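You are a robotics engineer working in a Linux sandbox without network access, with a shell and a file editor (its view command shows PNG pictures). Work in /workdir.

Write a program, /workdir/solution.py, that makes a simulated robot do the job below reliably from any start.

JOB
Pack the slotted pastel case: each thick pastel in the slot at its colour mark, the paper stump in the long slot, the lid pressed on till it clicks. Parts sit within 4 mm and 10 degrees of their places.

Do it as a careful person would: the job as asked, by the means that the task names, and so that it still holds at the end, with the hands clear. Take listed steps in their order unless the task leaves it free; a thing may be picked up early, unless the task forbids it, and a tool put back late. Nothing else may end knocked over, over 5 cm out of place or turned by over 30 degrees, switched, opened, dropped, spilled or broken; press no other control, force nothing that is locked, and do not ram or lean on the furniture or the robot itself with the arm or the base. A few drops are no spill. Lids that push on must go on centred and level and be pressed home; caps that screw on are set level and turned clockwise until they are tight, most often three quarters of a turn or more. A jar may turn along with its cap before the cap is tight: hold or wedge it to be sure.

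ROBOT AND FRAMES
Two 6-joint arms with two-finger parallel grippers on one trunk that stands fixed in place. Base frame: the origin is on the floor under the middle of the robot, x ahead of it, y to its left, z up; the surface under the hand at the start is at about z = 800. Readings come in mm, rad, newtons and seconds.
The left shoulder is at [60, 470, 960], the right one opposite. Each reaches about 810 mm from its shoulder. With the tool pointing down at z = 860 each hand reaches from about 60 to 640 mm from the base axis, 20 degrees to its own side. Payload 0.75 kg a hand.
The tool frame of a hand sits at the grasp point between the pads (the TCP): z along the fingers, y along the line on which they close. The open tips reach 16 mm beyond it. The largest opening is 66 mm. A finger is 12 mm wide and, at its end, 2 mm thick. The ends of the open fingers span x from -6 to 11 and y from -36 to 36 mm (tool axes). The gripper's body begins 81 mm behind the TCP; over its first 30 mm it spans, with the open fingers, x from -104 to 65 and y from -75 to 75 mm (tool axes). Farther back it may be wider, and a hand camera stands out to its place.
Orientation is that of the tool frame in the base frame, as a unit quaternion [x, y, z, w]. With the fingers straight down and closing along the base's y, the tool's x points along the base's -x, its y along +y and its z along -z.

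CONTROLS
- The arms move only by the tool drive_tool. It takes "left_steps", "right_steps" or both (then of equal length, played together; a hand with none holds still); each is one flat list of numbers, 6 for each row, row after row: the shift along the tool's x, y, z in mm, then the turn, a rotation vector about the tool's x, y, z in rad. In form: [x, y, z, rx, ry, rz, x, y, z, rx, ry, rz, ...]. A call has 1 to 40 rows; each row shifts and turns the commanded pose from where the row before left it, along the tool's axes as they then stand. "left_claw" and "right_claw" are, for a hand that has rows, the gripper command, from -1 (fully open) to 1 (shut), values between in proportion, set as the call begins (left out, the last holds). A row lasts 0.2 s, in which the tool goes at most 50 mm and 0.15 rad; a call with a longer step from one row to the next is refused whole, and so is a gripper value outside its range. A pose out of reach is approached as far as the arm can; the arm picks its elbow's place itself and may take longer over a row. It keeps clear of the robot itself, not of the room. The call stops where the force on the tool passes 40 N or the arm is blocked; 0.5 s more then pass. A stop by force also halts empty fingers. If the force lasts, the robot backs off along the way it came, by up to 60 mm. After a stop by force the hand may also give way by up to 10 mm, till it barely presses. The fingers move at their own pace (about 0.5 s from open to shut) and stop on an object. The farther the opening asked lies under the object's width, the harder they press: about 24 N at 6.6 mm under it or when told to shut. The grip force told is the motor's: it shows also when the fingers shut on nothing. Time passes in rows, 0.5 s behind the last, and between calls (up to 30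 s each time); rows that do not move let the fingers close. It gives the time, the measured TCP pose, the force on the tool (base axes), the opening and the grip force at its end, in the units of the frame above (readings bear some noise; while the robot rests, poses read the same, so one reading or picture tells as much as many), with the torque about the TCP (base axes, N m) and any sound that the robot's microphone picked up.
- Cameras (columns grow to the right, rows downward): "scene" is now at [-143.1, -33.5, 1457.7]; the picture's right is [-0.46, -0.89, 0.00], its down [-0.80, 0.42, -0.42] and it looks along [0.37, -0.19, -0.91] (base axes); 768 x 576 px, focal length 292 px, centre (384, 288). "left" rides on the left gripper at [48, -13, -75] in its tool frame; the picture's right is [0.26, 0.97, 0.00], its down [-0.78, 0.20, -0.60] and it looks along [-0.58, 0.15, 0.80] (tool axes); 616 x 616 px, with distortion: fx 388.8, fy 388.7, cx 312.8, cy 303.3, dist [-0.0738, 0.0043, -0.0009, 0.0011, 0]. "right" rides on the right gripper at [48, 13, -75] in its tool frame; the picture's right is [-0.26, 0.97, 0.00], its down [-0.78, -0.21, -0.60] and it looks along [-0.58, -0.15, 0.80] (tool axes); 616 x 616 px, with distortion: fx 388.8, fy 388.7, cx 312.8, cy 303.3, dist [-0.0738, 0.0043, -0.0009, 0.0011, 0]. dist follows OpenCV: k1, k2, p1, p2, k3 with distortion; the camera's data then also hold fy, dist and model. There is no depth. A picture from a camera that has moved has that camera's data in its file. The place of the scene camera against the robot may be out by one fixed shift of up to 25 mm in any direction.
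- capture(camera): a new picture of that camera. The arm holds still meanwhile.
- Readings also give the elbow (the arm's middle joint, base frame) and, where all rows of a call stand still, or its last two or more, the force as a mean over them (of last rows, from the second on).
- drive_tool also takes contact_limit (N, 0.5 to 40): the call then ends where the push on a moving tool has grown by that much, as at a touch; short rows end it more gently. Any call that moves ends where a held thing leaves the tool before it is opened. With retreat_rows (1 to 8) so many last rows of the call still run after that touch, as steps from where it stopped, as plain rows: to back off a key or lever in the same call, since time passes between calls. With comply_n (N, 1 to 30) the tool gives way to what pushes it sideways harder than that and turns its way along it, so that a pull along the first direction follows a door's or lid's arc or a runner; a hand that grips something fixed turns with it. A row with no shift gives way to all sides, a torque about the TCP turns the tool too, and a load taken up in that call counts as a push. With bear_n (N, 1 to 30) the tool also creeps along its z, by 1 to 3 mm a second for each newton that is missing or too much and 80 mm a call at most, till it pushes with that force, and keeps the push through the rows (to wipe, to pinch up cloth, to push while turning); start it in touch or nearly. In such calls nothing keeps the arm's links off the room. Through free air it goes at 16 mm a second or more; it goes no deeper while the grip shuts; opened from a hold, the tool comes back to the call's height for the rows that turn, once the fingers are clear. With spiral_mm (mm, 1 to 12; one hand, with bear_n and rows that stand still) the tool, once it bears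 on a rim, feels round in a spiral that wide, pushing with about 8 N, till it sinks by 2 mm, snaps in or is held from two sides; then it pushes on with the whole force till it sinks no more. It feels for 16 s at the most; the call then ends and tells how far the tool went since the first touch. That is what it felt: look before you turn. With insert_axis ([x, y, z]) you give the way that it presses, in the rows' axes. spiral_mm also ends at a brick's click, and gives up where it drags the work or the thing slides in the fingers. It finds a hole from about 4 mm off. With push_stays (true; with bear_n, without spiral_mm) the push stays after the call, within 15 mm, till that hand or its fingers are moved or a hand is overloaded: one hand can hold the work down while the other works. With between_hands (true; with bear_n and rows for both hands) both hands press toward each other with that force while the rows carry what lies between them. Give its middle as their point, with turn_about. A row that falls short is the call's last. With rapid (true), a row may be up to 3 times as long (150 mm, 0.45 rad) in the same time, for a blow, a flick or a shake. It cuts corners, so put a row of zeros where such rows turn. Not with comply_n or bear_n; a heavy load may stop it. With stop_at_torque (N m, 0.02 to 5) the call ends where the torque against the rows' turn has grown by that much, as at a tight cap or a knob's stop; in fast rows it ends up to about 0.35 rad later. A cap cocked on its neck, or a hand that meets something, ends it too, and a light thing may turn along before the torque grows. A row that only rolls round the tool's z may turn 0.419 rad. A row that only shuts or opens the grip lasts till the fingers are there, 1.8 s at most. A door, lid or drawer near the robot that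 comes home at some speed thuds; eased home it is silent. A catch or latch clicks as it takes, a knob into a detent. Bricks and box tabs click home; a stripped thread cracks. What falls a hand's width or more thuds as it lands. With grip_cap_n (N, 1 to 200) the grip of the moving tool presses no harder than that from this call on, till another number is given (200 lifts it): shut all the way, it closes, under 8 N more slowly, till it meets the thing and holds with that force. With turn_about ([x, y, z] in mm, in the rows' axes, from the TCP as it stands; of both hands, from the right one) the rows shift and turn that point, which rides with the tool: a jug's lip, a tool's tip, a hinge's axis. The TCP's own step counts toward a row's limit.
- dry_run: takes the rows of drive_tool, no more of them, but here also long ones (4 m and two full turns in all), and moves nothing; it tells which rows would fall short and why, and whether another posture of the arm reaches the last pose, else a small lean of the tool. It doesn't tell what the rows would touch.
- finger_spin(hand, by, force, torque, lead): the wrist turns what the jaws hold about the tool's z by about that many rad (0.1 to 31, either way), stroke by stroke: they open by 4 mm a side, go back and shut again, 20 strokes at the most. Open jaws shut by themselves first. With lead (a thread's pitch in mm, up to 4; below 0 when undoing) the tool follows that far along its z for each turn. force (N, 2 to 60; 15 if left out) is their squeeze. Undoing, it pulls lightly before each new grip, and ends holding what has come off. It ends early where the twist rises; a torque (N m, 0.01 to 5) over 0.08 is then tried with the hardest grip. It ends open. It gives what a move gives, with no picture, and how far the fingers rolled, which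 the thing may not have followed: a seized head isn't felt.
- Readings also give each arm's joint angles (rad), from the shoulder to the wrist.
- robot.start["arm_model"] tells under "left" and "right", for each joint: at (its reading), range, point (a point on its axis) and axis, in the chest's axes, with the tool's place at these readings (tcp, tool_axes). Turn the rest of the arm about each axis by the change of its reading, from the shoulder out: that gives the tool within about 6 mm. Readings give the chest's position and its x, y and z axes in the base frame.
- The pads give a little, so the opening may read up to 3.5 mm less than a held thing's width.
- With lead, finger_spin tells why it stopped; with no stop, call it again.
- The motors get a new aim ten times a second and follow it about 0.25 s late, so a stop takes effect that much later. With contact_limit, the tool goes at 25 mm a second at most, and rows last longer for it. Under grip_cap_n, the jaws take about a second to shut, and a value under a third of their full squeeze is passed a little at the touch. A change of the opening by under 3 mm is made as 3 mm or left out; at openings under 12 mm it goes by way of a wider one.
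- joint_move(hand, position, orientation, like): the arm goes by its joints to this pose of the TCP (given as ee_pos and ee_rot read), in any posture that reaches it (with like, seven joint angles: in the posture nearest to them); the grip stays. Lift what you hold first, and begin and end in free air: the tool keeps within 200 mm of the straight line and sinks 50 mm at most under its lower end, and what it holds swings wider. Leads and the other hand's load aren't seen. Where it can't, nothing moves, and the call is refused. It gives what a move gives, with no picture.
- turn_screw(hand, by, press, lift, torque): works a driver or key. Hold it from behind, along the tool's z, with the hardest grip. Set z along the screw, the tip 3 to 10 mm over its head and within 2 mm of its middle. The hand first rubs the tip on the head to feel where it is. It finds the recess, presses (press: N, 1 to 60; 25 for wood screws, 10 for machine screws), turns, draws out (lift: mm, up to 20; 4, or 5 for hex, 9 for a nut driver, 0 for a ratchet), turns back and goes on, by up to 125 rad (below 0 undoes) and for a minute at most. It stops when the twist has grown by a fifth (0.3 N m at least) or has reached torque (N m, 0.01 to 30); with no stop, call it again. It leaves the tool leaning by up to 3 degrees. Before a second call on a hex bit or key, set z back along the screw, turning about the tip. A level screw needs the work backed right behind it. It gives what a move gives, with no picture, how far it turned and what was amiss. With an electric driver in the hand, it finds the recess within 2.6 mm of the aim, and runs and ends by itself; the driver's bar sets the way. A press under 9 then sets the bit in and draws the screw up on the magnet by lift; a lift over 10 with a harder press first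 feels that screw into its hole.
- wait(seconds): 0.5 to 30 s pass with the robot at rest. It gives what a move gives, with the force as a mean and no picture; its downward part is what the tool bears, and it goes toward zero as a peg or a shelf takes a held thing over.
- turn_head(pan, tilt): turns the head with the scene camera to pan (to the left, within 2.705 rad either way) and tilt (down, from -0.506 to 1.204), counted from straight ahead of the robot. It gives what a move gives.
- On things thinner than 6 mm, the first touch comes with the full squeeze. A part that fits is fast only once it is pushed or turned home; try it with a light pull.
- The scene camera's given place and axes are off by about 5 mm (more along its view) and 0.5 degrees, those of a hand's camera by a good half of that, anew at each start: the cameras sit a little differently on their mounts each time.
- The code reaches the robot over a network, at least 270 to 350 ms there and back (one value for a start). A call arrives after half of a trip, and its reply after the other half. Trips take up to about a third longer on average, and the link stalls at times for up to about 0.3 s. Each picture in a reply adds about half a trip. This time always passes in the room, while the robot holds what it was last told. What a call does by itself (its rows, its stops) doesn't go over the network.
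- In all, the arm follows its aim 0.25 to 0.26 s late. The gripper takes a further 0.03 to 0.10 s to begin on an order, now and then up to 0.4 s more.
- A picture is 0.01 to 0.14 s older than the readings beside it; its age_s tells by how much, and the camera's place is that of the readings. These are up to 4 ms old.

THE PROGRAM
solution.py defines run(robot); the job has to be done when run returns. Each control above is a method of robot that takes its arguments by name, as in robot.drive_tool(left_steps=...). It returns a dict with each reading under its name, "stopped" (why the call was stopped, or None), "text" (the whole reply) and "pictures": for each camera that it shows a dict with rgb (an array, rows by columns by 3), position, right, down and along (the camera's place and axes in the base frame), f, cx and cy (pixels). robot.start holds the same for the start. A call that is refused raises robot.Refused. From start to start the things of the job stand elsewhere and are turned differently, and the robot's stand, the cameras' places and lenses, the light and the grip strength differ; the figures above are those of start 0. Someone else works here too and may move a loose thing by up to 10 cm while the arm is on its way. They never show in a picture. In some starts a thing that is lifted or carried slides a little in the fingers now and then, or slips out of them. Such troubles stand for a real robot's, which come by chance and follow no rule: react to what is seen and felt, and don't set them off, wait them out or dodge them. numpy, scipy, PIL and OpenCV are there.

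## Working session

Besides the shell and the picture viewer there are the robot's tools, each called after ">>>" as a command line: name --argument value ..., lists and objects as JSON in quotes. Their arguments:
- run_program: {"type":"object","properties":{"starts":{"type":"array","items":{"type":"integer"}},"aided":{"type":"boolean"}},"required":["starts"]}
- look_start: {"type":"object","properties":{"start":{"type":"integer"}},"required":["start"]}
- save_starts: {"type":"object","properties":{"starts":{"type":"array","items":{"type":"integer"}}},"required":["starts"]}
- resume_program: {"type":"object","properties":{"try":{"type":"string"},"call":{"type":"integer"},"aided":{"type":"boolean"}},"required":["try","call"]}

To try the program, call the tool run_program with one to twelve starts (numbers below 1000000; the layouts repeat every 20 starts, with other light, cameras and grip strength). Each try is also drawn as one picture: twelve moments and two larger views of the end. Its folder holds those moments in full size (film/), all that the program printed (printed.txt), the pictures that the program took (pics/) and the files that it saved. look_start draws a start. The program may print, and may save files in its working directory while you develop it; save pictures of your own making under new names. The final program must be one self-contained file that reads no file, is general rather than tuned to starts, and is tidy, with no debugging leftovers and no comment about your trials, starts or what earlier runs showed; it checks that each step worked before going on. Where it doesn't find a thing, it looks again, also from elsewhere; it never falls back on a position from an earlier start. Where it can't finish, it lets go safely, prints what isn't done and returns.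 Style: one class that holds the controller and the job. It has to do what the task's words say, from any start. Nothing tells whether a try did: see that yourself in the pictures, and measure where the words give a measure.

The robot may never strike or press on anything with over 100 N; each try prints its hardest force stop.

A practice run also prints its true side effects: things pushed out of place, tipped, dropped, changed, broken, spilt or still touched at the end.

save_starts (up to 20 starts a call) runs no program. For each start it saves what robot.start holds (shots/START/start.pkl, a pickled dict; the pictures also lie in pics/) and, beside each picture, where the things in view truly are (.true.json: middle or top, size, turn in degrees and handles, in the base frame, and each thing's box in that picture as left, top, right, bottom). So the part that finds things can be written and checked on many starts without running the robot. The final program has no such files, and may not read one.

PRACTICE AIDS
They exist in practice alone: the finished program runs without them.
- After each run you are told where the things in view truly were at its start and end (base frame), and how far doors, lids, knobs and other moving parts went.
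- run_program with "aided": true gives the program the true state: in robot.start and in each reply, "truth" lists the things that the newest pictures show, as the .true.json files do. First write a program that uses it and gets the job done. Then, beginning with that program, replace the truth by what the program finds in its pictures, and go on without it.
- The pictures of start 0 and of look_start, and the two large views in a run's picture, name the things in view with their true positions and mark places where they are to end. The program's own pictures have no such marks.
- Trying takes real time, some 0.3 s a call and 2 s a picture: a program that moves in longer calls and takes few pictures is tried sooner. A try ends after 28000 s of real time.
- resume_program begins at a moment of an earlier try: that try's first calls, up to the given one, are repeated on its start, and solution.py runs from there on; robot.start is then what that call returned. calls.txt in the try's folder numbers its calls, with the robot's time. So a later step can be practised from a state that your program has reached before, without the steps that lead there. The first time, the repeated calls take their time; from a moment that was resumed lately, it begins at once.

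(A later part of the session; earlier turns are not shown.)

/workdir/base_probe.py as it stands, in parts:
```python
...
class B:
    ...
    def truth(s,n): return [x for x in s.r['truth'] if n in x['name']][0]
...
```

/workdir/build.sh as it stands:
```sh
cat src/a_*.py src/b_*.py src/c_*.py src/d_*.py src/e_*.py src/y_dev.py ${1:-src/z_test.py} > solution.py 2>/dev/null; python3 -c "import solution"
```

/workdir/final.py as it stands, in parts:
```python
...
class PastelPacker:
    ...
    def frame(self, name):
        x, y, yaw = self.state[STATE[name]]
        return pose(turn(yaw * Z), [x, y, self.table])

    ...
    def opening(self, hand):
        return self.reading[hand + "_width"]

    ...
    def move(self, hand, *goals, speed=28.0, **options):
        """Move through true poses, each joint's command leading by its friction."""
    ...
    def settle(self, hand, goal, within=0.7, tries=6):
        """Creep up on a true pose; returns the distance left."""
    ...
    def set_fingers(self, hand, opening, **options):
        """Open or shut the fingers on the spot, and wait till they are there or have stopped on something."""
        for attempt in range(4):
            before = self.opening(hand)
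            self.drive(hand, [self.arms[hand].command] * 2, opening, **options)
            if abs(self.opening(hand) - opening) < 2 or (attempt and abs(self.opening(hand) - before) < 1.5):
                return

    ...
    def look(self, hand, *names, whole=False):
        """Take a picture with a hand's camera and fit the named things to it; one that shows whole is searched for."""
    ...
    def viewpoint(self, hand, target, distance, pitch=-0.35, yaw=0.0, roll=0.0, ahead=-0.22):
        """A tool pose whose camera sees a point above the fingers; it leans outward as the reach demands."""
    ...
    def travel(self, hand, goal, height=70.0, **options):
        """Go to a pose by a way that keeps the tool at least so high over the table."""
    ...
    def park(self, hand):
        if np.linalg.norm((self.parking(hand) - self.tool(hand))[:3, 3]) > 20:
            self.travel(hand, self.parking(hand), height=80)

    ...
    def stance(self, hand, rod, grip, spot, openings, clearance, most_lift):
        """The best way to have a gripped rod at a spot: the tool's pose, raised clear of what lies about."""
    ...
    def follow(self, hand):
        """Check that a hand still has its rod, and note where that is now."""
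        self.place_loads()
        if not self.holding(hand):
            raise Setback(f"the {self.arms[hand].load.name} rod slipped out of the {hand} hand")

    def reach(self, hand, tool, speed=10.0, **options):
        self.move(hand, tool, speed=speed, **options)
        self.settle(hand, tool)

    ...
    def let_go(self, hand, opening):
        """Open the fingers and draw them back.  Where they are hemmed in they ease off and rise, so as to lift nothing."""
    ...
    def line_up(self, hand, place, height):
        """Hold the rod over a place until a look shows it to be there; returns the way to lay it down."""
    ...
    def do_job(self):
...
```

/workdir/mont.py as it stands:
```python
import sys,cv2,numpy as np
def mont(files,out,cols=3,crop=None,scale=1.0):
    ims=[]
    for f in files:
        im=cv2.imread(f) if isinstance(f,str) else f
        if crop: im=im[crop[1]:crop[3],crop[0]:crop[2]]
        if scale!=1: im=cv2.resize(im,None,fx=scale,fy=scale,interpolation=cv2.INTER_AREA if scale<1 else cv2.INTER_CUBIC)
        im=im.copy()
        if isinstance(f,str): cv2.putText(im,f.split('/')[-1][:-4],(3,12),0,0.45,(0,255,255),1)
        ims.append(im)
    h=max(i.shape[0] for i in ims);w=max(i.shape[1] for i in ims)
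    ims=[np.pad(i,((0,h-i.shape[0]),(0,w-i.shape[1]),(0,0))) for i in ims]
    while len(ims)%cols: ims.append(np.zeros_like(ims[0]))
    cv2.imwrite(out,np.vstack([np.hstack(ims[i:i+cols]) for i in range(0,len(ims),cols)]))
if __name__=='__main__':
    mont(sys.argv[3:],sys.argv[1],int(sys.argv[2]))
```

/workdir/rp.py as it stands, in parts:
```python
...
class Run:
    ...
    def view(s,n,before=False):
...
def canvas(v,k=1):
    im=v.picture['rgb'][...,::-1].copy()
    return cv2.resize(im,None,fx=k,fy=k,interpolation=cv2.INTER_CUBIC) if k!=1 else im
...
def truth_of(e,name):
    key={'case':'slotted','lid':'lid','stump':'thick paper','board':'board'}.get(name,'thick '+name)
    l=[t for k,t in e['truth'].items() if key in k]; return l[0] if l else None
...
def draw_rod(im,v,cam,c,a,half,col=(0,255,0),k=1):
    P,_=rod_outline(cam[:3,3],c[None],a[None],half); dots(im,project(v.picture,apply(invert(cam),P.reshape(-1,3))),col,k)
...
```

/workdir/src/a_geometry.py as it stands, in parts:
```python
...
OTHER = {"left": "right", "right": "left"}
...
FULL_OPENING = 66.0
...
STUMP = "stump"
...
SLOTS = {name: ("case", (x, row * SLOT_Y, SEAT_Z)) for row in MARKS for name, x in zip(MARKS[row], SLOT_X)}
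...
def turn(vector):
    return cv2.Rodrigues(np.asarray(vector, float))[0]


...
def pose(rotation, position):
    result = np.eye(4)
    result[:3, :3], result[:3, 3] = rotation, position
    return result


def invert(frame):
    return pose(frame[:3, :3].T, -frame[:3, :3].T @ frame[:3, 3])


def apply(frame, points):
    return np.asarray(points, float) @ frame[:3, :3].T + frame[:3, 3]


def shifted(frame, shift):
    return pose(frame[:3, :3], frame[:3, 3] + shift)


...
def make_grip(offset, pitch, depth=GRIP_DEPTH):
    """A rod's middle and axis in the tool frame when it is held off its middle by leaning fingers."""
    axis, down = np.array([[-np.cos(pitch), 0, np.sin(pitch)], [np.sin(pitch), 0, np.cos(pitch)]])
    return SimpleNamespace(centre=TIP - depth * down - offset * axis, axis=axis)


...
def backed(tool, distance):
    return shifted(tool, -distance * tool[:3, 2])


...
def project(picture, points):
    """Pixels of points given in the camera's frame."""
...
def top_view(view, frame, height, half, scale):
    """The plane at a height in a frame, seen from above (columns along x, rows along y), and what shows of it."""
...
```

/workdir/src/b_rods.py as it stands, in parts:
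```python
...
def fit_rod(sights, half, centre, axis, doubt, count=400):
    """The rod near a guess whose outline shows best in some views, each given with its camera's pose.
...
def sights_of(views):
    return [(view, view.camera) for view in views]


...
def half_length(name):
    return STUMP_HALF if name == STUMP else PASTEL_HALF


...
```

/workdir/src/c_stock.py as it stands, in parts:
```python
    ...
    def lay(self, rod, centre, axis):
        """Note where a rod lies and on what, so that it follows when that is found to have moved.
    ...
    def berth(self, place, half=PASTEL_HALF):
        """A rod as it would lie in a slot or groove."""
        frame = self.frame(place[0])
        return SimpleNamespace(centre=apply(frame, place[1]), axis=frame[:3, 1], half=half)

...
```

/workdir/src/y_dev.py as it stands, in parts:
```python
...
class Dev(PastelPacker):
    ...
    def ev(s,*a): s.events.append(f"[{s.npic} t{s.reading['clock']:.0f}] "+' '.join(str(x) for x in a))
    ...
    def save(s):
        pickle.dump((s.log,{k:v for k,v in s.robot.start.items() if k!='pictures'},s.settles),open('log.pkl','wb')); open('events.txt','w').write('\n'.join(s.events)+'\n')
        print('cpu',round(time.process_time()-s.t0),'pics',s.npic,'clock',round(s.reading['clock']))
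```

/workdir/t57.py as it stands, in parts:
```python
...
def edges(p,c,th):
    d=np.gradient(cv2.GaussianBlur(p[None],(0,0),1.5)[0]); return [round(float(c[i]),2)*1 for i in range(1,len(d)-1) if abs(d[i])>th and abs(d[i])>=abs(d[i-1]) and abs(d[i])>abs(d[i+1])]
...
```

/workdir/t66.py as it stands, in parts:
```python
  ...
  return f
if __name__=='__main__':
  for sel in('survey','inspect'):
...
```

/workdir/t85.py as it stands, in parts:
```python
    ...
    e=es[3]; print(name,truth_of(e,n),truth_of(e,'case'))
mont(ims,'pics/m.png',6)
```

```bash
cd /workdir && cat > t87.py <<'EOF'
from rp import *
import sys
cv2.setNumThreads(1)
rows=[]
for k,name in enumerate(sys.argv[2:]):
    try: r=Run(name); p=r.p
    except Exception: continue
    for i,e in enumerate(r.log):
        if not(e['tag'] and e['tag'][0]=='seat' and e['truth']): continue
        n=e['tag'][1]
        b=truth_of(e,'case'); yaw=np.radians(b['yaw'])
        if np.cos(yaw-e['state'][26])<0: yaw+=np.pi
        tru=apply(invert(pose(turn(yaw*Z),[*b['centre'][:2],800])),truth_of(e,n)['centre'])-SLOTS[n][1]
        if abs(tru).max()>6 or tru[2]>1.5: continue
        def meas(es):
            views=[r.view(x['n']) for x in es]; bb=p.berth(SLOTS[n],half_length(n))
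            f=fit_rod(sights_of(views),bb.half,bb.centre,bb.axis,(2.5,1.5,0.2,1.5/bb.half,0.2/bb.half),400)
            return (apply(invert(p.frame('case')),f.centre)-SLOTS[n][1])[:2],f
        m,f=meas([e]); eye=apply(invert(p.frame('case')),e['camera'][:3,3])-SLOTS[n][1]
        nxt=r.log[i+1:i+4]; c=meas(nxt)[0] if len(nxt)==3 and all(x['tag']==('check_slot',) for x in nxt) else np.full(2,np.nan)
        rows.append(dict(run=name,n=n,pic=e['n'],tru=tru,m=m,c=c,eye=eye,marks=f.marks,seen=f.seen,fit='case' in e['fits']))
pickle.dump(rows,open(sys.argv[1],'wb'))
EOF
(OMP_NUM_THREADS=1 timeout 550 python3 t87.py m1.pkl runs/013_* & OMP_NUM_THREADS=1 timeout 550 python3 t87.py m2.pkl runs/014_*; wait); cat > t88.py <<'EOF'
import pickle,numpy as np
np.set_printoptions(precision=2,suppress=True,linewidth=200)
R=pickle.load(open('m1.pkl','rb'))+pickle.load(open('m2.pkl','rb'))
for n in dict.fromkeys(r['n'] for r in R):
    q=[r for r in R if r['n']==n]; d=np.array([r['m']-r['tru'][:2] for r in q]); s=np.sign([r['eye'][1] for r in q])
    print(f"{n:7s}{len(q):3d} err",d.mean(0),d.std(0),'toward eye %.2f'%(d[:,1]*s).mean(),'max',abs(d).max(0),'eye',abs(np.array([r['eye'] for r in q])).mean(0).round(),'seen',np.mean([r['seen'] for r in q],0))
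d=np.array([r['c']-r['tru'][:2] for r in R if np.isfinite(r['c'][0])]); print(len(d),d.mean(0),d.std(0),abs(d).max(0)); print(np.mean([r['fit'] for r in R]))
EOF
python3 t88.py
```

```text
white   19 err [-0.11 -0.37] [0.45 1.83] toward eye 0.22 max [0.97 5.45] eye [ 12.  64. 120.] seen [1. 1. 1. 1.]
grey    19 err [-0.17  0.8 ] [0.42 1.12] toward eye -0.70 max [1.08 3.28] eye [ 10.  64. 119.] seen [1. 1. 1. 1.]
teal    20 err [-0.03  0.89] [0.58 1.12] toward eye -0.81 max [1.38 3.08] eye [ 12.  64. 118.] seen [1. 1. 1. 1.]
blue    19 err [-0.24  0.81] [0.63 1.33] toward eye -1.17 max [1.41 3.14] eye [ 12.  59. 122.] seen [1. 1. 1. 1.]
purple  18 err [-0.06 -0.36] [0.77 0.93] toward eye 0.24 max [2.42 2.06] eye [ 12.  49. 125.] seen [1. 1. 1. 1.]
black   18 err [-0.06  0.46] [0.73 1.53] toward eye -0.58 max [1.8  2.99] eye [ 12.  56. 123.] seen [1. 1. 1. 1.]
cream   16 err [-0.07 -0.12] [0.6  2.11] toward eye -0.52 max [1.25 6.17] eye [ 11.  58. 125.] seen [1. 1. 1. 1.]
yellow  17 err [-0.1 -0. ] [0.94 1.96] toward eye 0.05 max [1.67 4.52] eye [ 11.  51. 126.] seen [1. 1. 1. 1.]
pink    17 err [-0.18  0.31] [0.57 1.4 ] toward eye -0.61 max [1.19 2.57] eye [ 12.  48. 126.] seen [1. 1. 1. 1.]
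orange  17 err [-0.28  0.67] [0.86 1.68] toward eye -0.53 max [1.95 5.67] eye [ 12.  44. 129.] seen [1. 1. 1. 1.]
red     16 err [-0.15 -0.44] [0.74 1.16] toward eye 0.87 max [1.78 1.89] eye [ 13.  42. 130.] seen [1. 1. 1. 1.]
brown   18 err [ 0.08 -0.16] [0.56 0.85] toward eye -0.07 max [1.29 2.29] eye [ 12.  43. 130.] seen [1. 1. 1. 1.]
stump   17 err [-0.25 -0.46] [0.52 1.02] toward eye 0.39 max [1.26 2.35] eye [ 12.  68. 131.] seen [1. 1. 1. 1.]
44 [-0.29  0.64] [0.51 1.24] [1.7  3.44]
1.0
```

```bash
cd /workdir && cat > t89.py <<'EOF'
from rp import *
R=pickle.load(open('m1.pkl','rb'))+pickle.load(open('m2.pkl','rb'))
R.sort(key=lambda r:-abs(r['m'][1]-r['tru'][1])); ims=[]; runs={}
for q in R[:16]:
    r=runs.setdefault(q['run'],Run(q['run'])); p=r.p; v=r.view(q['pic']); F=p.frame('case'); n=q['n']
    im=canvas(v,1); c=apply(F,np.add(SLOTS[n][1],[*q['m'],0])); t=apply(F,np.add(SLOTS[n][1],[*q['tru'][:2],0]))
    px=project(v.picture,apply(invert(v.camera),t)).round().astype(int); k=2
    im=canvas(v,k); draw_rod(im,v,v.camera,c,F[:3,1],half_length(n),(0,0,255),k); draw_rod(im,v,v.camera,t,F[:3,1],half_length(n),(0,255,0),k)
    im=np.pad(im,((300,300),(300,300),(0,0)))[px[1]*k+300-190:px[1]*k+300+190,px[0]*k+300-90:px[0]*k+300+90].copy()
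    cv2.putText(im,f"{q['run'][-3:]} {q['pic']} {q['m'][1]:.1f} {q['tru'][1]:.1f}",(2,12),0,.45,(0,255,255)); ims.append(im)
mont(ims,'pics/m.png',8)
EOF
python3 t89.py
```

```text
(no output)
```

View /workdir/pics/m.png

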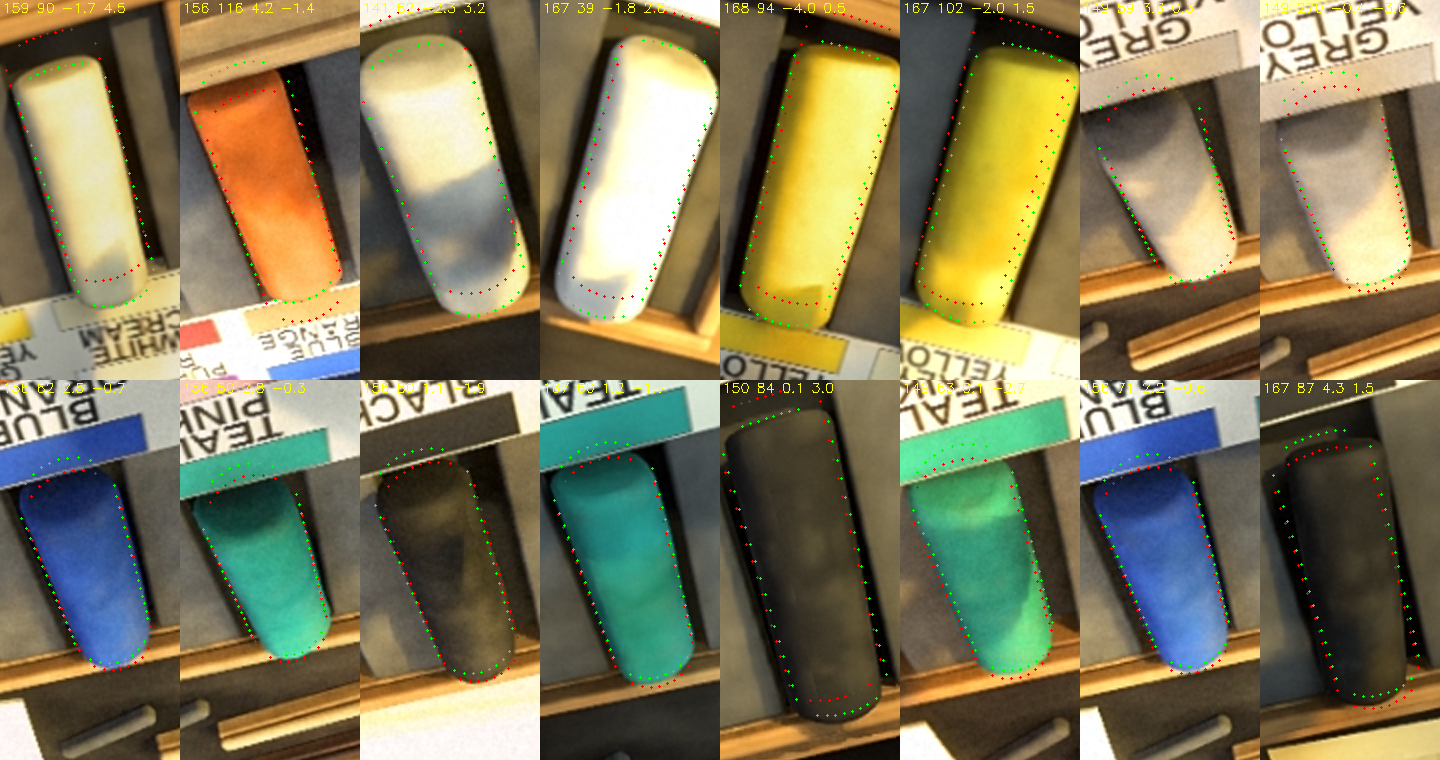

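```bash
cd /workdir && python3 - <<'EOF'
import numpy as np
a=np.load('along.npy'); p=a[a[:,1]<12]
np.set_printoptions(precision=2,suppress=True,linewidth=200)
d=p[:,4]-p[:,2]
def show(title,key,edges):
    print(title)
    for lo,hi in zip(edges,edges[1:]):
        m=(key>=lo)&(key<hi)
        if m.sum()>2: print(f'  {lo}..{hi} n={m.sum()} diff {d[m].mean():.2f}±{d[m].std():.2f} final {p[m,4].mean():.2f}±{p[m,4].std():.2f} across±{p[m,5].std():.2f}')
show('height',p[:,8],[-5,3,5,7,9,11,20]); show('pitch',p[:,6],[-20,-3,5,15,25,50]); show('off',p[:,7],[-25,-13,-6,6,13,25]); show('row',p[:,9],[-50,0,50]); show('rod',p[:,1],np.arange(13))
for o,s in ((-1,-1),(-1,1),(1,-1),(1,1)):
    m=(p[:,7]*o>6)&(p[:,9]*s>0); print(o,s,m.sum(),d[m].mean().round(2),d[m].std().round(2))
print(a[a[:,1]==12][:,2:6].std(0))
EOF
head -c 1500 runs/014_start174/calls.txt | tail -c 700
```

```text
height
  -5..3 n=14 diff -0.20±1.66 final 0.36±1.28 across±1.81
  3..5 n=18 diff 0.09±2.12 final 0.21±1.86 across±1.54
  5..7 n=39 diff 0.15±1.64 final 0.47±1.78 across±1.35
  7..9 n=63 diff -0.12±1.68 final 0.01±1.69 across±1.57
  9..11 n=54 diff -0.16±1.98 final -0.10±1.91 across±1.55
  11..20 n=26 diff -0.01±1.64 final -0.05±1.77 across±1.17
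pitch
  -3..5 n=150 diff 0.04±1.84 final 0.13±1.79 across±1.55
  5..15 n=30 diff -0.21±1.60 final 0.30±1.90 across±1.52
  15..25 n=20 diff -0.22±1.65 final -0.03±1.63 across±1.29
  25..50 n=13 diff -0.66±1.72 final -0.60±1.41 across±1.28
off
  -25..-13 n=13 diff 1.03±1.90 final 0.56±2.25 across±1.92
  -13..-6 n=69 diff -0.42±1.82 final -0.13±1.75 across±1.49
  -6..6 n=35 diff -0.07±1.60 final 0.25±1.68 across±1.15
  6..13 n=50 diff 0.02±1.80 final -0.09±1.72 across±1.55
  13..25 n=47 diff 0.12±1.68 final 0.40±1.72 across±1.54
row
  -50..0 n=101 diff 0.05±1.76 final 0.24±1.80 across±1.48
  0..50 n=113 diff -0.15±1.81 final -0.02±1.74 across±1.55
rod
  0..1 n=19 diff 0.03±1.76 final 0.18±1.77 across±1.14
  1..2 n=19 diff 0.38±1.95 final 0.16±2.09 across±1.19
  2..3 n=20 diff -0.70±1.75 final -0.92±1.25 across±1.70
  3..4 n=19 diff -0.62±1.86 final -0.74±1.86 across±1.32
  4..5 n=18 diff -0.04±1.28 final 0.54±1.10 across±2.26
  5..6 n=18 diff -0.23±1.79 final 0.33±1.48 across±1.50
  6..7 n=16 diff 0.08±1.67 final 0.18±1.72 across±1.10
  7..8 n=17 diff 0.39±1.74 final 0.47±1.95 across±1.33
  8..9 n=17 diff -0.24±1.81 final -0.08±1.83 across±1.53
  9..10 n=17 diff -0.17±1.96 final 0.05±1.92 across±1.68
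  10..11 n=16 diff 0.51±1.23 final 0.97±1.07 across±1.62
  11..12 n=18 diff 0.12±2.00 final 0.33±1.99 across±1.35
-1 -1 26 0.0 2.06
-1 1 56 -0.28 1.83
1 -1 57 0.07 1.73
1 1 40 0.06 1.77
[1.32 1.01 1.4  1.06]
e
43 68.5 s drive_tool
44 68.8 s capture
45 72.0 s drive_tool
46 72.3 s capture
47 74.6 s drive_tool
48 74.9 s capture
49 77.0 s drive_tool
50 77.4 s capture
51 79.5 s drive_tool
52 79.8 s capture
53 82.5 s drive_tool
54 82.8 s capture
55 84.9 s drive_tool
56 85.2 s capture
57 87.5 s drive_tool
58 87.8 s capture
59 113.9 s drive_tool
60 114.2 s capture
61 116.9 s drive_tool
62 117.2 s capture
63 119.8 s drive_tool
64 120.1 s capture
65 123.7 s drive_tool
66 124.0 s capture
67 126.5 s drive_tool
68 126.8 s capture
69 129.3 s drive_tool
70 129.6 s capture
71 132.9 s drive_tool
72 133.2 s capture
73 134.9 s drive_tool
74 135.3 s capture
75 137.2 s drive_tool
76 138.8 s drive_tool
77 140.2 s dri
```

```bash
cd /workdir && cp src/z_exp.py z_exp_old.py && cat > src/z_exp.py <<'EOF'
class Exp(Dev):
    count=0
    def mark(s,hand,tag,*names):
        v=s.look(hand,*names); s.log[-1]['tag']=(tag,s.now); return v
    def true_off(s,name):
        t=[v for k,v in s.truth.items() if ('thick '+name if name!=STUMP else 'thick paper') in k][0]
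        b=[v for k,v in s.truth.items() if 'slotted' in k][0]; yaw=np.radians(b['yaw'])
        if np.cos(yaw-s.state[26])<0: yaw+=np.pi
        return apply(invert(pose(turn(yaw*Z),[*b['centre'][:2],800])),t['centre'])-SLOTS[name][1]
    def bel(s,hand,name): return apply(invert(s.frame('case')),apply(s.tool(hand),s.arms[hand].grip.centre))-SLOTS[name][1]
    def put(s,hand,place):
        rod=s.arms[hand].load
        if place[0]!='case': return super().put(hand,place)
        s.park(OTHER[hand]); s.line_up(hand,place,25); way=s.line_up(hand,place,12)
        o=[s.bel(hand,rod.name),s.true_off(rod.name)]
        s.settle(hand,shifted(way.tool,12*Z),within=1.2); s.reach(hand,way.tool,speed=6); s.follow(hand)
        s.mark(hand,'before'); o+=[s.bel(hand,rod.name),s.true_off(rod.name)]
        s.set_fingers(hand,way.opening); s.mark(hand,'after'); o+=[s.bel(hand,rod.name),s.true_off(rod.name)]
        s.let_go(hand,way.opening); berth=s.berth(place); s.lay(rod,berth.centre,berth.axis)
        s.ev('put',rod.name,*o)
    def transfer(s,rod,place):
        super().transfer(rod,place); hand='right'; name=rod.name
        rod=[r for r in s.rods if r.name==name][0]
        for roll in (-0.3,0.3):
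            s.travel(hand,s.viewpoint(hand,rod.centre,150,-0.3,0,roll,ahead=-0.35),opening=FULL_OPENING); s.mark(hand,'top','case')
        a=s.true_off(name)
        if abs(a[1])>1.0:
            ways=[(w.cost+(p/0.4)**2,w) for p in np.radians((0,10,20,28,35,41)) for w in [s.stance(hand,rod,make_grip(0,p),rod,(26,),1.2,9.0)] if w]
            way=min(ways,key=lambda w:w[0])[1]; F=s.frame('case')
            s.travel(hand,backed(way.tool,20),opening=26); s.mark(hand,'pre','case')
            tool=s.frame('case')@invert(F)@way.tool
            s.reach(hand,tool); s.set_fingers(hand,0,grip_cap_n=8); w=s.opening(hand); t0=s.tool(hand)
            goal=shifted(t0,-a[1]*s.frame('case')[:3,1]); s.move(hand,goal); d=s.settle(hand,goal,within=0.4)
            went=s.frame('case')[:3,:3].T@(s.tool(hand)-t0)[:3,3]; c0=s.state[24:27].copy()
            s.let_go(hand,26); s.set_fingers(hand,FULL_OPENING); s.mark(hand,'post','case')
            s.ev('nudge',name,a,'w',w,'went',went,'->',s.true_off(name),'case',s.state[24:27]-c0)
        s.count+=1
        if s.count>=8: raise KeyboardInterrupt
def run(robot):
    p=Exp(robot)
    try: p.do_job()
    except KeyboardInterrupt: pass
    except Exception: print(traceback.format_exc()[-500:])
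    p.save()
EOF
./build.sh src/z_exp.py
```

```text
(no output)
```

>>> run_program --starts '[149,170,163,174]' --aided true

```text
start 149: the program ran to its end; ended at 1038 s after 645 calls; force stops 0; side effects: none; picture: runs/015_start149/film.png
truly, at the start (base frame, mm): slotted pastel case middle [534.0, -107.0, 810.0], turned -93.0 degrees; thick cream pastel middle [453.0, 158.0, 814.0], turned -4.0 degrees; thick yellow pastel middle [538.0, 309.0, 814.0], turned -4.0 degrees; thick pink pastel middle [598.0, 147.0, 808.0], turned 79.0 degrees; thick orange pastel middle [465.0, 314.0, 814.0], turned -4.0 degrees; thick red pastel middle [461.0, 275.0, 814.0], turned -4.0 degrees; thick brown pastel middle [456.0, 198.0, 814.0], turned -4.0 degrees; thick white pastel middle [532.0, 231.0, 814.0], turned -4.0 degrees; thick grey pastel middle [535.0, 270.0, 814.0], turned -4.0 degrees; thick teal pastel middle [458.0, 236.0, 814.0], turned -4.0 degrees; thick blue pastel middle [429.0, 85.0, 811.0], turned -66.0 degrees; thick purple pastel middle [530.0, 192.0, 814.0], turned -4.0 degrees; thick black pastel middle [524.0, 114.0, 814.0], turned -4.0 degrees; thick paper stump middle [504.0, 352.0, 814.0], turned -4.0 degrees; pastel case lid middle [528.0, -414.0, 821.0], turned -94.0 degrees; ribbed sorting board middle [495.0, 234.0, 805.0], turned -94.0 degrees
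truly, at the end (base frame, mm): slotted pastel case middle [532.0, -105.0, 810.0], turned -93.0 degrees; thick cream pastel middle [499.0, 7.0, 817.0], turned -3.0 degrees; thick yellow pastel middle [496.0, -31.0, 817.0], turned -2.0 degrees; thick pink pastel middle [598.0, 147.0, 808.0], turned 79.0 degrees; thick orange pastel middle [465.0, 313.0, 814.0], turned -4.0 degrees; thick red pastel middle [462.0, 274.0, 814.0], turned -4.0 degrees; thick brown pastel middle [456.0, 197.0, 814.0], turned -4.0 degrees; thick white pastel middle [579.0, 2.0, 817.0], turned -3.0 degrees; thick grey pastel middle [578.0, -33.0, 817.0], turned -3.0 degrees; thick teal pastel middle [573.0, -71.0, 817.0], turned -3.0 degrees; thick blue pastel middle [573.0, -106.0, 817.0], turned -3.0 degrees; thick purple pastel middle [570.0, -144.0, 817.0], turned -4.0 degrees; thick black pastel middle [568.0, -180.0, 818.0], turned -6.0 degrees; thick paper stump middle [505.0, 351.0, 814.0], turned -4.0 degrees; pastel case lid middle [528.0, -414.0, 821.0], turned -94.0 degrees; oak moulding sample middle [680.0, -45.0, 805.0], turned 108.0 degrees
cpu 75 pics 163 clock 1037

start 170: the program ran to its end; ended at 963 s after 580 calls; force stops 0; side effects: none; picture: runs/015_start170/film.png
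truly, at the start (base frame, mm): slotted pastel case middle [435.0, -138.0, 810.0], turned -97.0 degrees; thick cream pastel middle [342.0, 110.0, 814.0], turned -2.0 degrees; thick yellow pastel middle [421.0, 263.0, 814.0], turned -2.0 degrees; thick pink pastel middle [416.0, 107.0, 814.0], turned -2.0 degrees; thick orange pastel middle [348.0, 266.0, 814.0], turned -2.0 degrees; thick red pastel middle [346.0, 227.0, 814.0], turned -2.0 degrees; thick brown pastel middle [343.0, 149.0, 814.0], turned -2.0 degrees; thick white pastel middle [498.0, 111.0, 808.0], turned 85.0 degrees; thick grey pastel middle [420.0, 224.0, 814.0], turned -2.0 degrees; thick teal pastel middle [344.0, 188.0, 814.0], turned -2.0 degrees; thick blue pastel middle [340.0, 71.0, 814.0], turned -2.0 degrees; thick purple pastel middle [417.0, 146.0, 814.0], turned -2.0 degrees; thick black pastel middle [414.0, 68.0, 814.0], turned -2.0 degrees; thick paper stump middle [386.0, 306.0, 814.0], turned -2.0 degrees; pastel case lid middle [402.0, -463.0, 821.0], turned -87.0 degrees; ribbed sorting board middle [381.0, 187.0, 805.0], turned -92.0 degrees
truly, at the end (base frame, mm): slotted pastel case middle [435.0, -137.0, 810.0], turned -97.0 degrees; thick cream pastel middle [409.0, -25.0, 817.0], turned -9.0 degrees; thick yellow pastel middle [404.0, -62.0, 817.0], turned -7.0 degrees; thick pink pastel middle [416.0, 107.0, 814.0], turned -2.0 degrees; thick orange pastel middle [348.0, 266.0, 814.0], turned -2.0 degrees; thick red pastel middle [346.0, 226.0, 814.0], turned -2.0 degrees; thick brown pastel middle [343.0, 149.0, 814.0], turned -2.0 degrees; thick white pastel middle [488.0, -34.0, 817.0], turned -6.0 degrees; thick grey pastel middle [484.0, -68.0, 817.0],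 turned -7.0 degrees; thick teal pastel middle [479.0, -105.0, 817.0], turned -7.0 degrees; thick blue pastel middle [476.0, -142.0, 817.0], turned -7.0 degrees; thick purple pastel middle [469.0, -179.0, 817.0], turned -7.0 degrees; thick black pastel middle [464.0, -213.0, 817.0], turned -13.0 degrees; thick paper stump middle [386.0, 305.0, 814.0], turned -2.0 degrees; pastel case lid middle [402.0, -463.0, 821.0], turned -87.0 degrees; oak moulding sample middle [580.0, -95.0, 805.0], turned 108.0 degrees
cpu 73 pics 150 clock 962

start 163: the program ran to its end; ended at 1131 s after 654 calls; force stops 0; side effects: none; picture: runs/015_start163/film.png
truly, at the start (base frame, mm): slotted pastel case middle [491.0, -133.0, 810.0], turned -93.0 degrees; thick cream pastel middle [443.0, 114.0, 814.0], turned 11.0 degrees; thick yellow pastel middle [486.0, 281.0, 814.0], turned 11.0 degrees; thick pink pastel middle [515.0, 128.0, 814.0], turned 11.0 degrees; thick orange pastel middle [414.0, 268.0, 814.0], turned 11.0 degrees; thick red pastel middle [421.0, 229.0, 814.0], turned 11.0 degrees; thick brown pastel middle [435.0, 153.0, 814.0], turned 11.0 degrees; thick white pastel middle [500.0, 205.0, 814.0], turned 11.0 degrees; thick grey pastel middle [493.0, 243.0, 814.0], turned 11.0 degrees; thick teal pastel middle [428.0, 191.0, 814.0], turned 11.0 degrees; thick blue pastel middle [450.0, 76.0, 814.0], turned 11.0 degrees; thick purple pastel middle [508.0, 166.0, 814.0], turned 11.0 degrees; thick black pastel middle [522.0, 90.0, 814.0], turned 11.0 degrees; thick paper stump middle [442.0, 315.0, 814.0], turned 11.0 degrees; pastel case lid middle [479.0, -444.0, 821.0], turned -101.0 degrees; ribbed sorting board middle [464.0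, 198.0, 805.0], turned -79.0 degrees
truly, at the end (base frame, mm): slotted pastel case middle [491.0, -133.0, 810.0], turned -93.0 degrees; thick cream pastel middle [457.0, -23.0, 817.0], turned -5.0 degrees; thick yellow pastel middle [456.0, -60.0, 817.0], turned -5.0 degrees; thick pink pastel middle [517.0, 127.0, 814.0], turned 11.0 degrees; thick orange pastel middle [414.0, 266.0, 814.0], turned 11.0 degrees; thick red pastel middle [422.0, 227.0, 814.0], turned 11.0 degrees; thick brown pastel middle [437.0, 151.0, 814.0], turned 11.0 degrees; thick white pastel middle [537.0, -26.0, 817.0], turned 1.0 degrees; thick grey pastel middle [535.0, -63.0, 817.0], turned -3.0 degrees; thick teal pastel middle [534.0, -100.0, 817.0], turned -2.0 degrees; thick blue pastel middle [531.0, -137.0, 817.0], turned 0.0 degrees; thick purple pastel middle [528.0, -172.0, 817.0], turned -3.0 degrees; thick black pastel middle [527.0, -208.0, 817.0], turned -2.0 degrees; thick paper stump middle [443.0, 312.0, 814.0], turned 11.0 degrees; pastel case lid middle [479.0, -444.0, 821.0], turned -101.0 degrees; oak moulding sample middle [630.0, -95.0, 805.0], turned 108.0 degrees
cpu 76 pics 165 clock 1130

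start 174: the program ran to its end; ended at 912 s after 568 calls; force stops 0; side effects: none; picture: runs/015_start174/film.png
truly, at the start (base frame, mm): slotted pastel case middle [487.0, -195.0, 810.0], turned 86.0 degrees; thick cream pastel middle [450.0, 27.0, 814.0], turned 2.0 degrees; thick yellow pastel middle [517.0, 186.0, 814.0], turned 2.0 degrees; thick pink pastel middle [524.0, 30.0, 814.0], turned 2.0 degrees; thick orange pastel middle [443.0, 183.0, 814.0], turned 2.0 degrees; thick red pastel middle [445.0, 144.0, 814.0], turned 2.0 degrees; thick brown pastel middle [448.0, 66.0, 814.0], turned 2.0 degrees; thick white pastel middle [520.0, 108.0, 814.0], turned 2.0 degrees; thick grey pastel middle [519.0, 147.0, 814.0], turned 2.0 degrees; thick teal pastel middle [446.0, 105.0, 814.0], turned 2.0 degrees; thick blue pastel middle [451.0, -12.0, 814.0], turned 2.0 degrees; thick purple pastel middle [522.0, 69.0, 814.0], turned 2.0 degrees; thick black pastel middle [525.0, -9.0, 814.0], turned 2.0 degrees; thick paper stump middle [478.0, 225.0, 814.0], turned 2.0 degrees; pastel case lid middle [506.0, -502.0, 821.0], turned 84.0 degrees; ribbed sorting board middle [483.0, 106.0, 805.0], turned -88.0 degrees
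truly, at the end (base frame, mm): slotted pastel case middle [486.0, -196.0, 810.0], turned 86.0 degrees; thick cream pastel middle [518.0, -304.0, 817.0], turned -4.0 degrees; thick yellow pastel middle [520.0, -270.0, 817.0], turned 0.0 degrees; thick pink pastel middle [523.0, 32.0, 814.0], turned 2.0 degrees; thick orange pastel middle [443.0, 185.0, 814.0], turned 2.0 degrees; thick red pastel middle [445.0, 146.0, 814.0], turned 2.0 degrees; thick brown pastel middle [448.0, 69.0, 814.0], turned 2.0 degrees; thick white pastel middle [439.0, -304.0, 818.0], turned -4.0 degrees; thick grey pastel middle [442.0, -265.0, 817.0], turned -4.0 degrees; thick teal pastel middle [446.0, -229.0, 817.0], turned -4.0 degrees; thick blue pastel middle [445.0, -194.0, 817.0], turned -4.0 degrees; thick purple pastel middle [449.0, -157.0, 817.0], turned -4.0 degrees; thick black pastel middle [451.0, -121.0, 818.0], turned -4.0 degrees; thick paper stump middle [479.0, 228.0, 814.0], turned 2.0 degrees; pastel case lid middle [506.0, -502.0, 821.0], turned 84.0 degrees; graphite stick middle [671.0, -191.0, 803.0], turned 122.0 degrees
cpu 70 pics 147 clock 912
```

```bash
cd /workdir && for r in runs/015_*; do echo $r; grep -E "\] (put|nudge)" $r/events.txt | sed -E 's/^\[[0-9]+ t[0-9]+\] //; s/ +/ /g; s/\[ /[/g' | cut -c1-170; done
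```

```text
runs/015_start149
put white [2.2 0.3 16.3] [1.9 -2.5 17. ] [-0.7 0.7 16.2] [-1.2 -1.7 17. ] [-0.1 0.3 16.1] [-1.3 0.3 0. ]
put grey [-1.4 -2. 22.6] [-2. -2.8 24. ] [1. -0.6 7. ] [-1.1 -1.8 9. ] [1. -0.5 6.9] [-0.1 -1.7 9. ]
nudge grey [1.7 1.4 0. ] w 15.5 went [0.5 0.5 -0.3] -> [0.7 1.3 0. ] case [-0.2 -0.2 0. ]
put teal [-0.9 -0.6 20.6] [-0. -1.8 21. ] [0.1 0.5 7.9] [-0.1 -0.8 8. ] [0.6 0. 5.8] [-3.1 -1. 0. ]
put blue [-0.9 -1.8 19.6] [-0.9 -3. 21. ] [0.6 0.2 7.7] [-0. -0.9 9. ] [0.3 0.8 8. ] [-3. -1.1 0. ]
nudge blue [-3. -1.1 0. ] w 15.8 went [0.5 1.5 -0.1] -> [-2.1 0.9 0. ] case [-0. -0.1 0. ]
put purple [0.8 -0.6 20.1] [-0. -0.1 21. ] [0.4 -0.5 4.8] [-0. -0.1 5. ] [1. 0. 6.5] [-0.1 1.9 0. ]
nudge purple [-0.1 1.9 0. ] w 15.2 went [-0.2 -2. 0.2] -> [-0. -0.1 0. ] case [0.1 0. 0. ]
put black [0.1 -1.1 19.4] [-0.9 -2.2 22. ] [-0.3 1.2 11.9] [-1. 0.8 15. ] [-0.1 1.5 12.8] [-0.9 -2.2 0. ]
nudge black [-0.9 -2.2 0. ] w 14.5 went [0.2 2.4 -0.3] -> [-1. 0.8 0. ] case [0. 0. -0.]
put cream [0.2 0.1 22.4] [1. -0.7 22. ] [-0.2 -0.7 9. ] [0. -1.7 9. ] [-0.3 -0.8 8.6] [3. -1.6 0. ]
nudge cream [3. -1.6 0. ] w 14.9 went [-0.7 2. 4.1] -> [-3.1 0.1 0. ] case [-0.1 -0.1 -0. ]
put yellow [-1.6 -0.2 22.3] [-1. -0.9 22. ] [0. -0.1 9.7] [1. -0.8 9. ] [-0.4 1.1 9.6] [-0.9 -2.9 0. ]
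nudge yellow [-0.9 -2.9 0. ] w 15.8 went [-0.3 3. -0.3] -> [-0. 0.2 0. ] case [0.2 3.6 -0. ]
runs/015_start163
put white [0.1 0.8 20.9] [-0.3 1.4 20. ] [-2. 0.4 18. ] [-1.3 1.3 17. ] [-3.1 0.9 19.5] [-1.3 0.3 0. ]
put grey [-1.4 -0.6 16. ] [-0.3 1.3 15. ] [0.1 0.3 7. ] [0.7 1.3 6. ] [-0. 0.5 7.4] [1.6 3.4 0. ]
nudge grey [1.6 3.4 0. ] w 15.3 went [0.2 -3.5 -0. ] -> [-0.2 0.3 0. ] case [-0.1 -0. 0. ]
put teal [-0.3 -0.2 21.8] [0.8 0.2 21. ] [-0.1 -0.5 9.3] [0.8 0.2 9. ] [0. -0. 10.] [1. -1.8 0. ]
nudge teal [1. -1.8 0. ] w 15.3 went [-0. 2.4 0.3] -> [0.8 1.2 0. ] case [-0.1 -0. 0. ]
put blue [-0.2 -0.4 19.7] [0.9 1.1 18. ] [0.4 0.6 7.7] [0.8 2.1 6. ] [0.5 0.4 7.7] [1.9 0.2 0. ]
put purple [-0.6 -0.8 19. ] [-0.1 0.9 18. ] [-1.7 1.8 7.8] [-1.2 3.9 7. ] [-1.7 1.8 7.7] [-0.1 1.9 0. ]
nudge purple [-0.1 1.9 0. ] w 14.8 went [0.3 -2. 0.2] -> [1. -1. 0.] case [0. -0.1 0. ]
put black [2.1 1.3 19.2] [2.5 10. 22. ] [-0.6 0.2 10.1] [-0.5 8.8 13. ] [-1. -0.1 10.2] [0.9 1.9 0. ]
nudge black [0.9 1.9 0. ] w 15.6 went [-0.1 -1.6 0. ] -> [1. -0.1 0. ] case [0. 0. 0.]
put cream [1.5 -1.5 16.1] [1.8 2.4 13. ] [0.1 1.2 9.9] [0.7 4.3 7. ] [-0.1 0.7 8.8] [-3.2 3.1 0. ]
nudge cream [1.8 3.4 0. ] w 15.1 went [0.3 -3. -0.7] -> [-0.1 0.3 0. ] case [-0.1 0. 0. ]
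put yellow [-0.5 0.4 20. ] [-1.2 3.1 19. ] [0.3 0.2 8.1] [-0.1 2.2 8. ] [0.1 0.8 8.7] [1.9 2.3 0. ]
nudge yellow [1.9 2.3 0. ] w 15.6 went [1. -1.3 0. ] -> [0.9 1.2 0. ] case [-0.1 -0.1 -0. ]
runs/015_start170
put white [-1. -0.3 21.4] [-0.6 -0.9 21. ] [0.1 0.4 9.5] [0.4 -0.8 9. ] [0.2 0.5 9.3] [-1.3 -3. 0. ]
nudge white [-1.3 -3. 0. ] w 15.4 went [-0.7 2.8 -0.8] -> [-0.7 0.1 0. ] case [0. 0.3 -0. ]
put grey [-1.3 1.4 21.7] [-1.5 0.3 23. ] [-0.9 -0.5 9. ] [-1.2 -1.6 10. ] [-1.4 -0.3 10. ] [0. -3.5 0. ]
nudge grey [0. -3.5 0. ] w 15.0 went [-1.3 3.3 -0.3] -> [-3.4 0.1 0. ] case [0.1 0.1 0. ]
put teal [-1.1 1.4 20.2] [-1.1 -0.2 19. ] [0.1 -0.4 8.3] [0.1 -2.1 8. ] [0.8 0.5 8.3] [-1.1 -0.2 0. ]
put blue [-0.3 0.2 20.4] [0.1 0.3 20. ] [-0.2 0.3 7.1] [0.1 0.3 7. ] [-0.9 -0. 7.7] [-0.2 2.3 0. ]
nudge blue [-0.2 2.3 0. ] w 15.7 went [0.2 -1.4 0.7] -> [-1. 1.2 0. ] case [0. -0.1 0. ]
put purple [-1.8 -0.2 20. ] [-1.7 0.5 19. ] [-0. 0. 8.2] [0.3 0.7 8. ] [-0.1 0.4 8.4] [1.2 1.8 1. ]
nudge purple [1.2 1.8 1. ] w 15.0 went [0.7 -3. 0. ] -> [0.6 -1.3 0. ] case [0.1 0. 0. ]
put black [-0.8 0.5 22.5] [-1.5 0.9 22. ] [-0.3 -0.4 9.4] [-0.3 0. 9. ] [0.2 -1.1 8.2] [-0.2 -1. 0. ]
put cream [-1.2 -1. 20.8] [-2. 0.3 18. ] [0.1 -0.4 8.1] [0. 0.5 6. ] [-0.3 -0.1 8.5] [0. 0.5 0. ]
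put yellow [-0.7 -0. 19.2] [-0.5 -1.1 20. ] [-0.2 -0.1 6.3] [0.5 -1. 7. ] [0.9 0.3 6.5] [2.7 -2.8 0. ]
nudge yellow [2.7 -2.8 0. ] w 15.0 went [-0.9 2.9 0.1] -> [1.3 0.1 0. ] case [-0.1 0.1 -0. ]
runs/015_start174
put white [1.3 3.9 19. ] [1.6 4.7 20. ] [0.6 -0. 6.9] [0.9 0.6 8. ] [-0.1 0.7 6.1] [-3.1 0.3 1. ]
put grey [1. 1.6 18. ] [0.9 2.1 18. ] [0.3 -0.4 6.3] [-0. 1.1 6. ] [0.4 0.5 5.6] [0. 0.1 0. ]
put teal [1.5 0.5 17.8] [1. 1.7 18. ] [0.3 0.3 6. ] [0. 1.6 6. ] [-0.7 -0. 4.6] [-1. 1.5 0. ]
nudge teal [-1. 1.5 0. ] w 15.5 went [-0.2 -1.9 -0.1] -> [0.3 -2.4 0. ] case [-0.1 -0.3 0. ]
put blue [0.6 -0.6 19.5] [1.3 -1.8 19. ] [0.2 0. 3.8] [1.3 -0.8 4. ] [0.6 -0.5 6. ] [1.3 -1.8 0. ]
nudge blue [1.3 -1.8 0. ] w 16.5 went [-1.2 2.8 -0.4] -> [-0.9 1. 0. ] case [-0.1 -0. -0. ]
put purple [0. 1. 21.] [0.3 -0.4 23. ] [-1.2 2. 7.5] [-0.7 0.6 10. ] [-1.5 2.2 7.2] [0.5 -2.4 0. ]
nudge purple [0.5 -2.4 0. ] w 15.3 went [0.1 2.1 -0.3] -> [0.3 -0.4 0. ] case [-0.1 -0.1 0. ]
put black [0.4 1.1 15.6] [0.4 0.1 18. ] [2.8 0.8 10. ] [2.4 0.3 12. ] [3.3 0.4 9.5] [1.5 -1.8 0. ]
nudge black [1.5 -1.8 0. ] w 15.6 went [0.3 1.9 -0. ] -> [0.4 0.1 1. ] case [-0.1 -0.1 0. ]
put cream [-0. -0.3 20.8] [0.5 0.4 20. ] [0.1 0. 10. ] [0.5 0.4 9. ] [0.7 -0.6 11. ] [2.5 0.5 0. ]
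put yellow [0.3 -0.4 18.1] [-0.3 -1.1 18. ] [0.2 -0.4 6.3] [-0.3 -1.1 6. ] [0.4 -0.6 6.3] [0.6 0.9 0. ]
```

```bash
cd /workdir && cat > t90.py <<'EOF'
from rp import *
import sys
def true_off(e,n):
    b=truth_of(e,'case'); yaw=np.radians(b['yaw'])
    if np.cos(yaw-e['state'][26])<0: yaw+=np.pi
    return apply(invert(pose(turn(yaw*Z),[*b['centre'][:2],800])),truth_of(e,n)['centre'])-SLOTS[n][1]
if __name__=='__main__':
  ims=[]
  for name in sys.argv[2:]:
    r=Run(name); p=r.p
    for e in [e for e in r.log if e['tag'] and e['tag'][0]=='top'][int(sys.argv[1])::2]:
        n=e['tag'][1]; v=r.view(e['n']); eye=apply(invert(p.frame('case')),v.camera[:3,3])-SLOTS[n][1]
        rgb,seen=top_view(v,p.frame('case')@pose(np.eye(3),np.multiply(SLOTS[n][1],[1,1,0])),24,(20,38),0.25)
        im=np.clip(255*(rgb[::-1,:,::-1]/255)**.9,0,255).astype(np.uint8).copy(); t=true_off(e,n)
        for y in (-23,23): Y_=int((38-y-t[1])/.25); cv2.line(im,(0,Y_),(40,Y_),(0,255,0)); cv2.line(im,(120,Y_),(160,Y_),(0,255,0))
        cv2.putText(im,f"{e['n']} {eye.round().astype(int).tolist()}",(2,12),0,.4,(0,0,255)); ims.append(im)
  mont(ims,'pics/m.png',8)
EOF
python3 t90.py 0 015_start149 015_start163 015_start170 015_start174
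```

```text
(no output)
```

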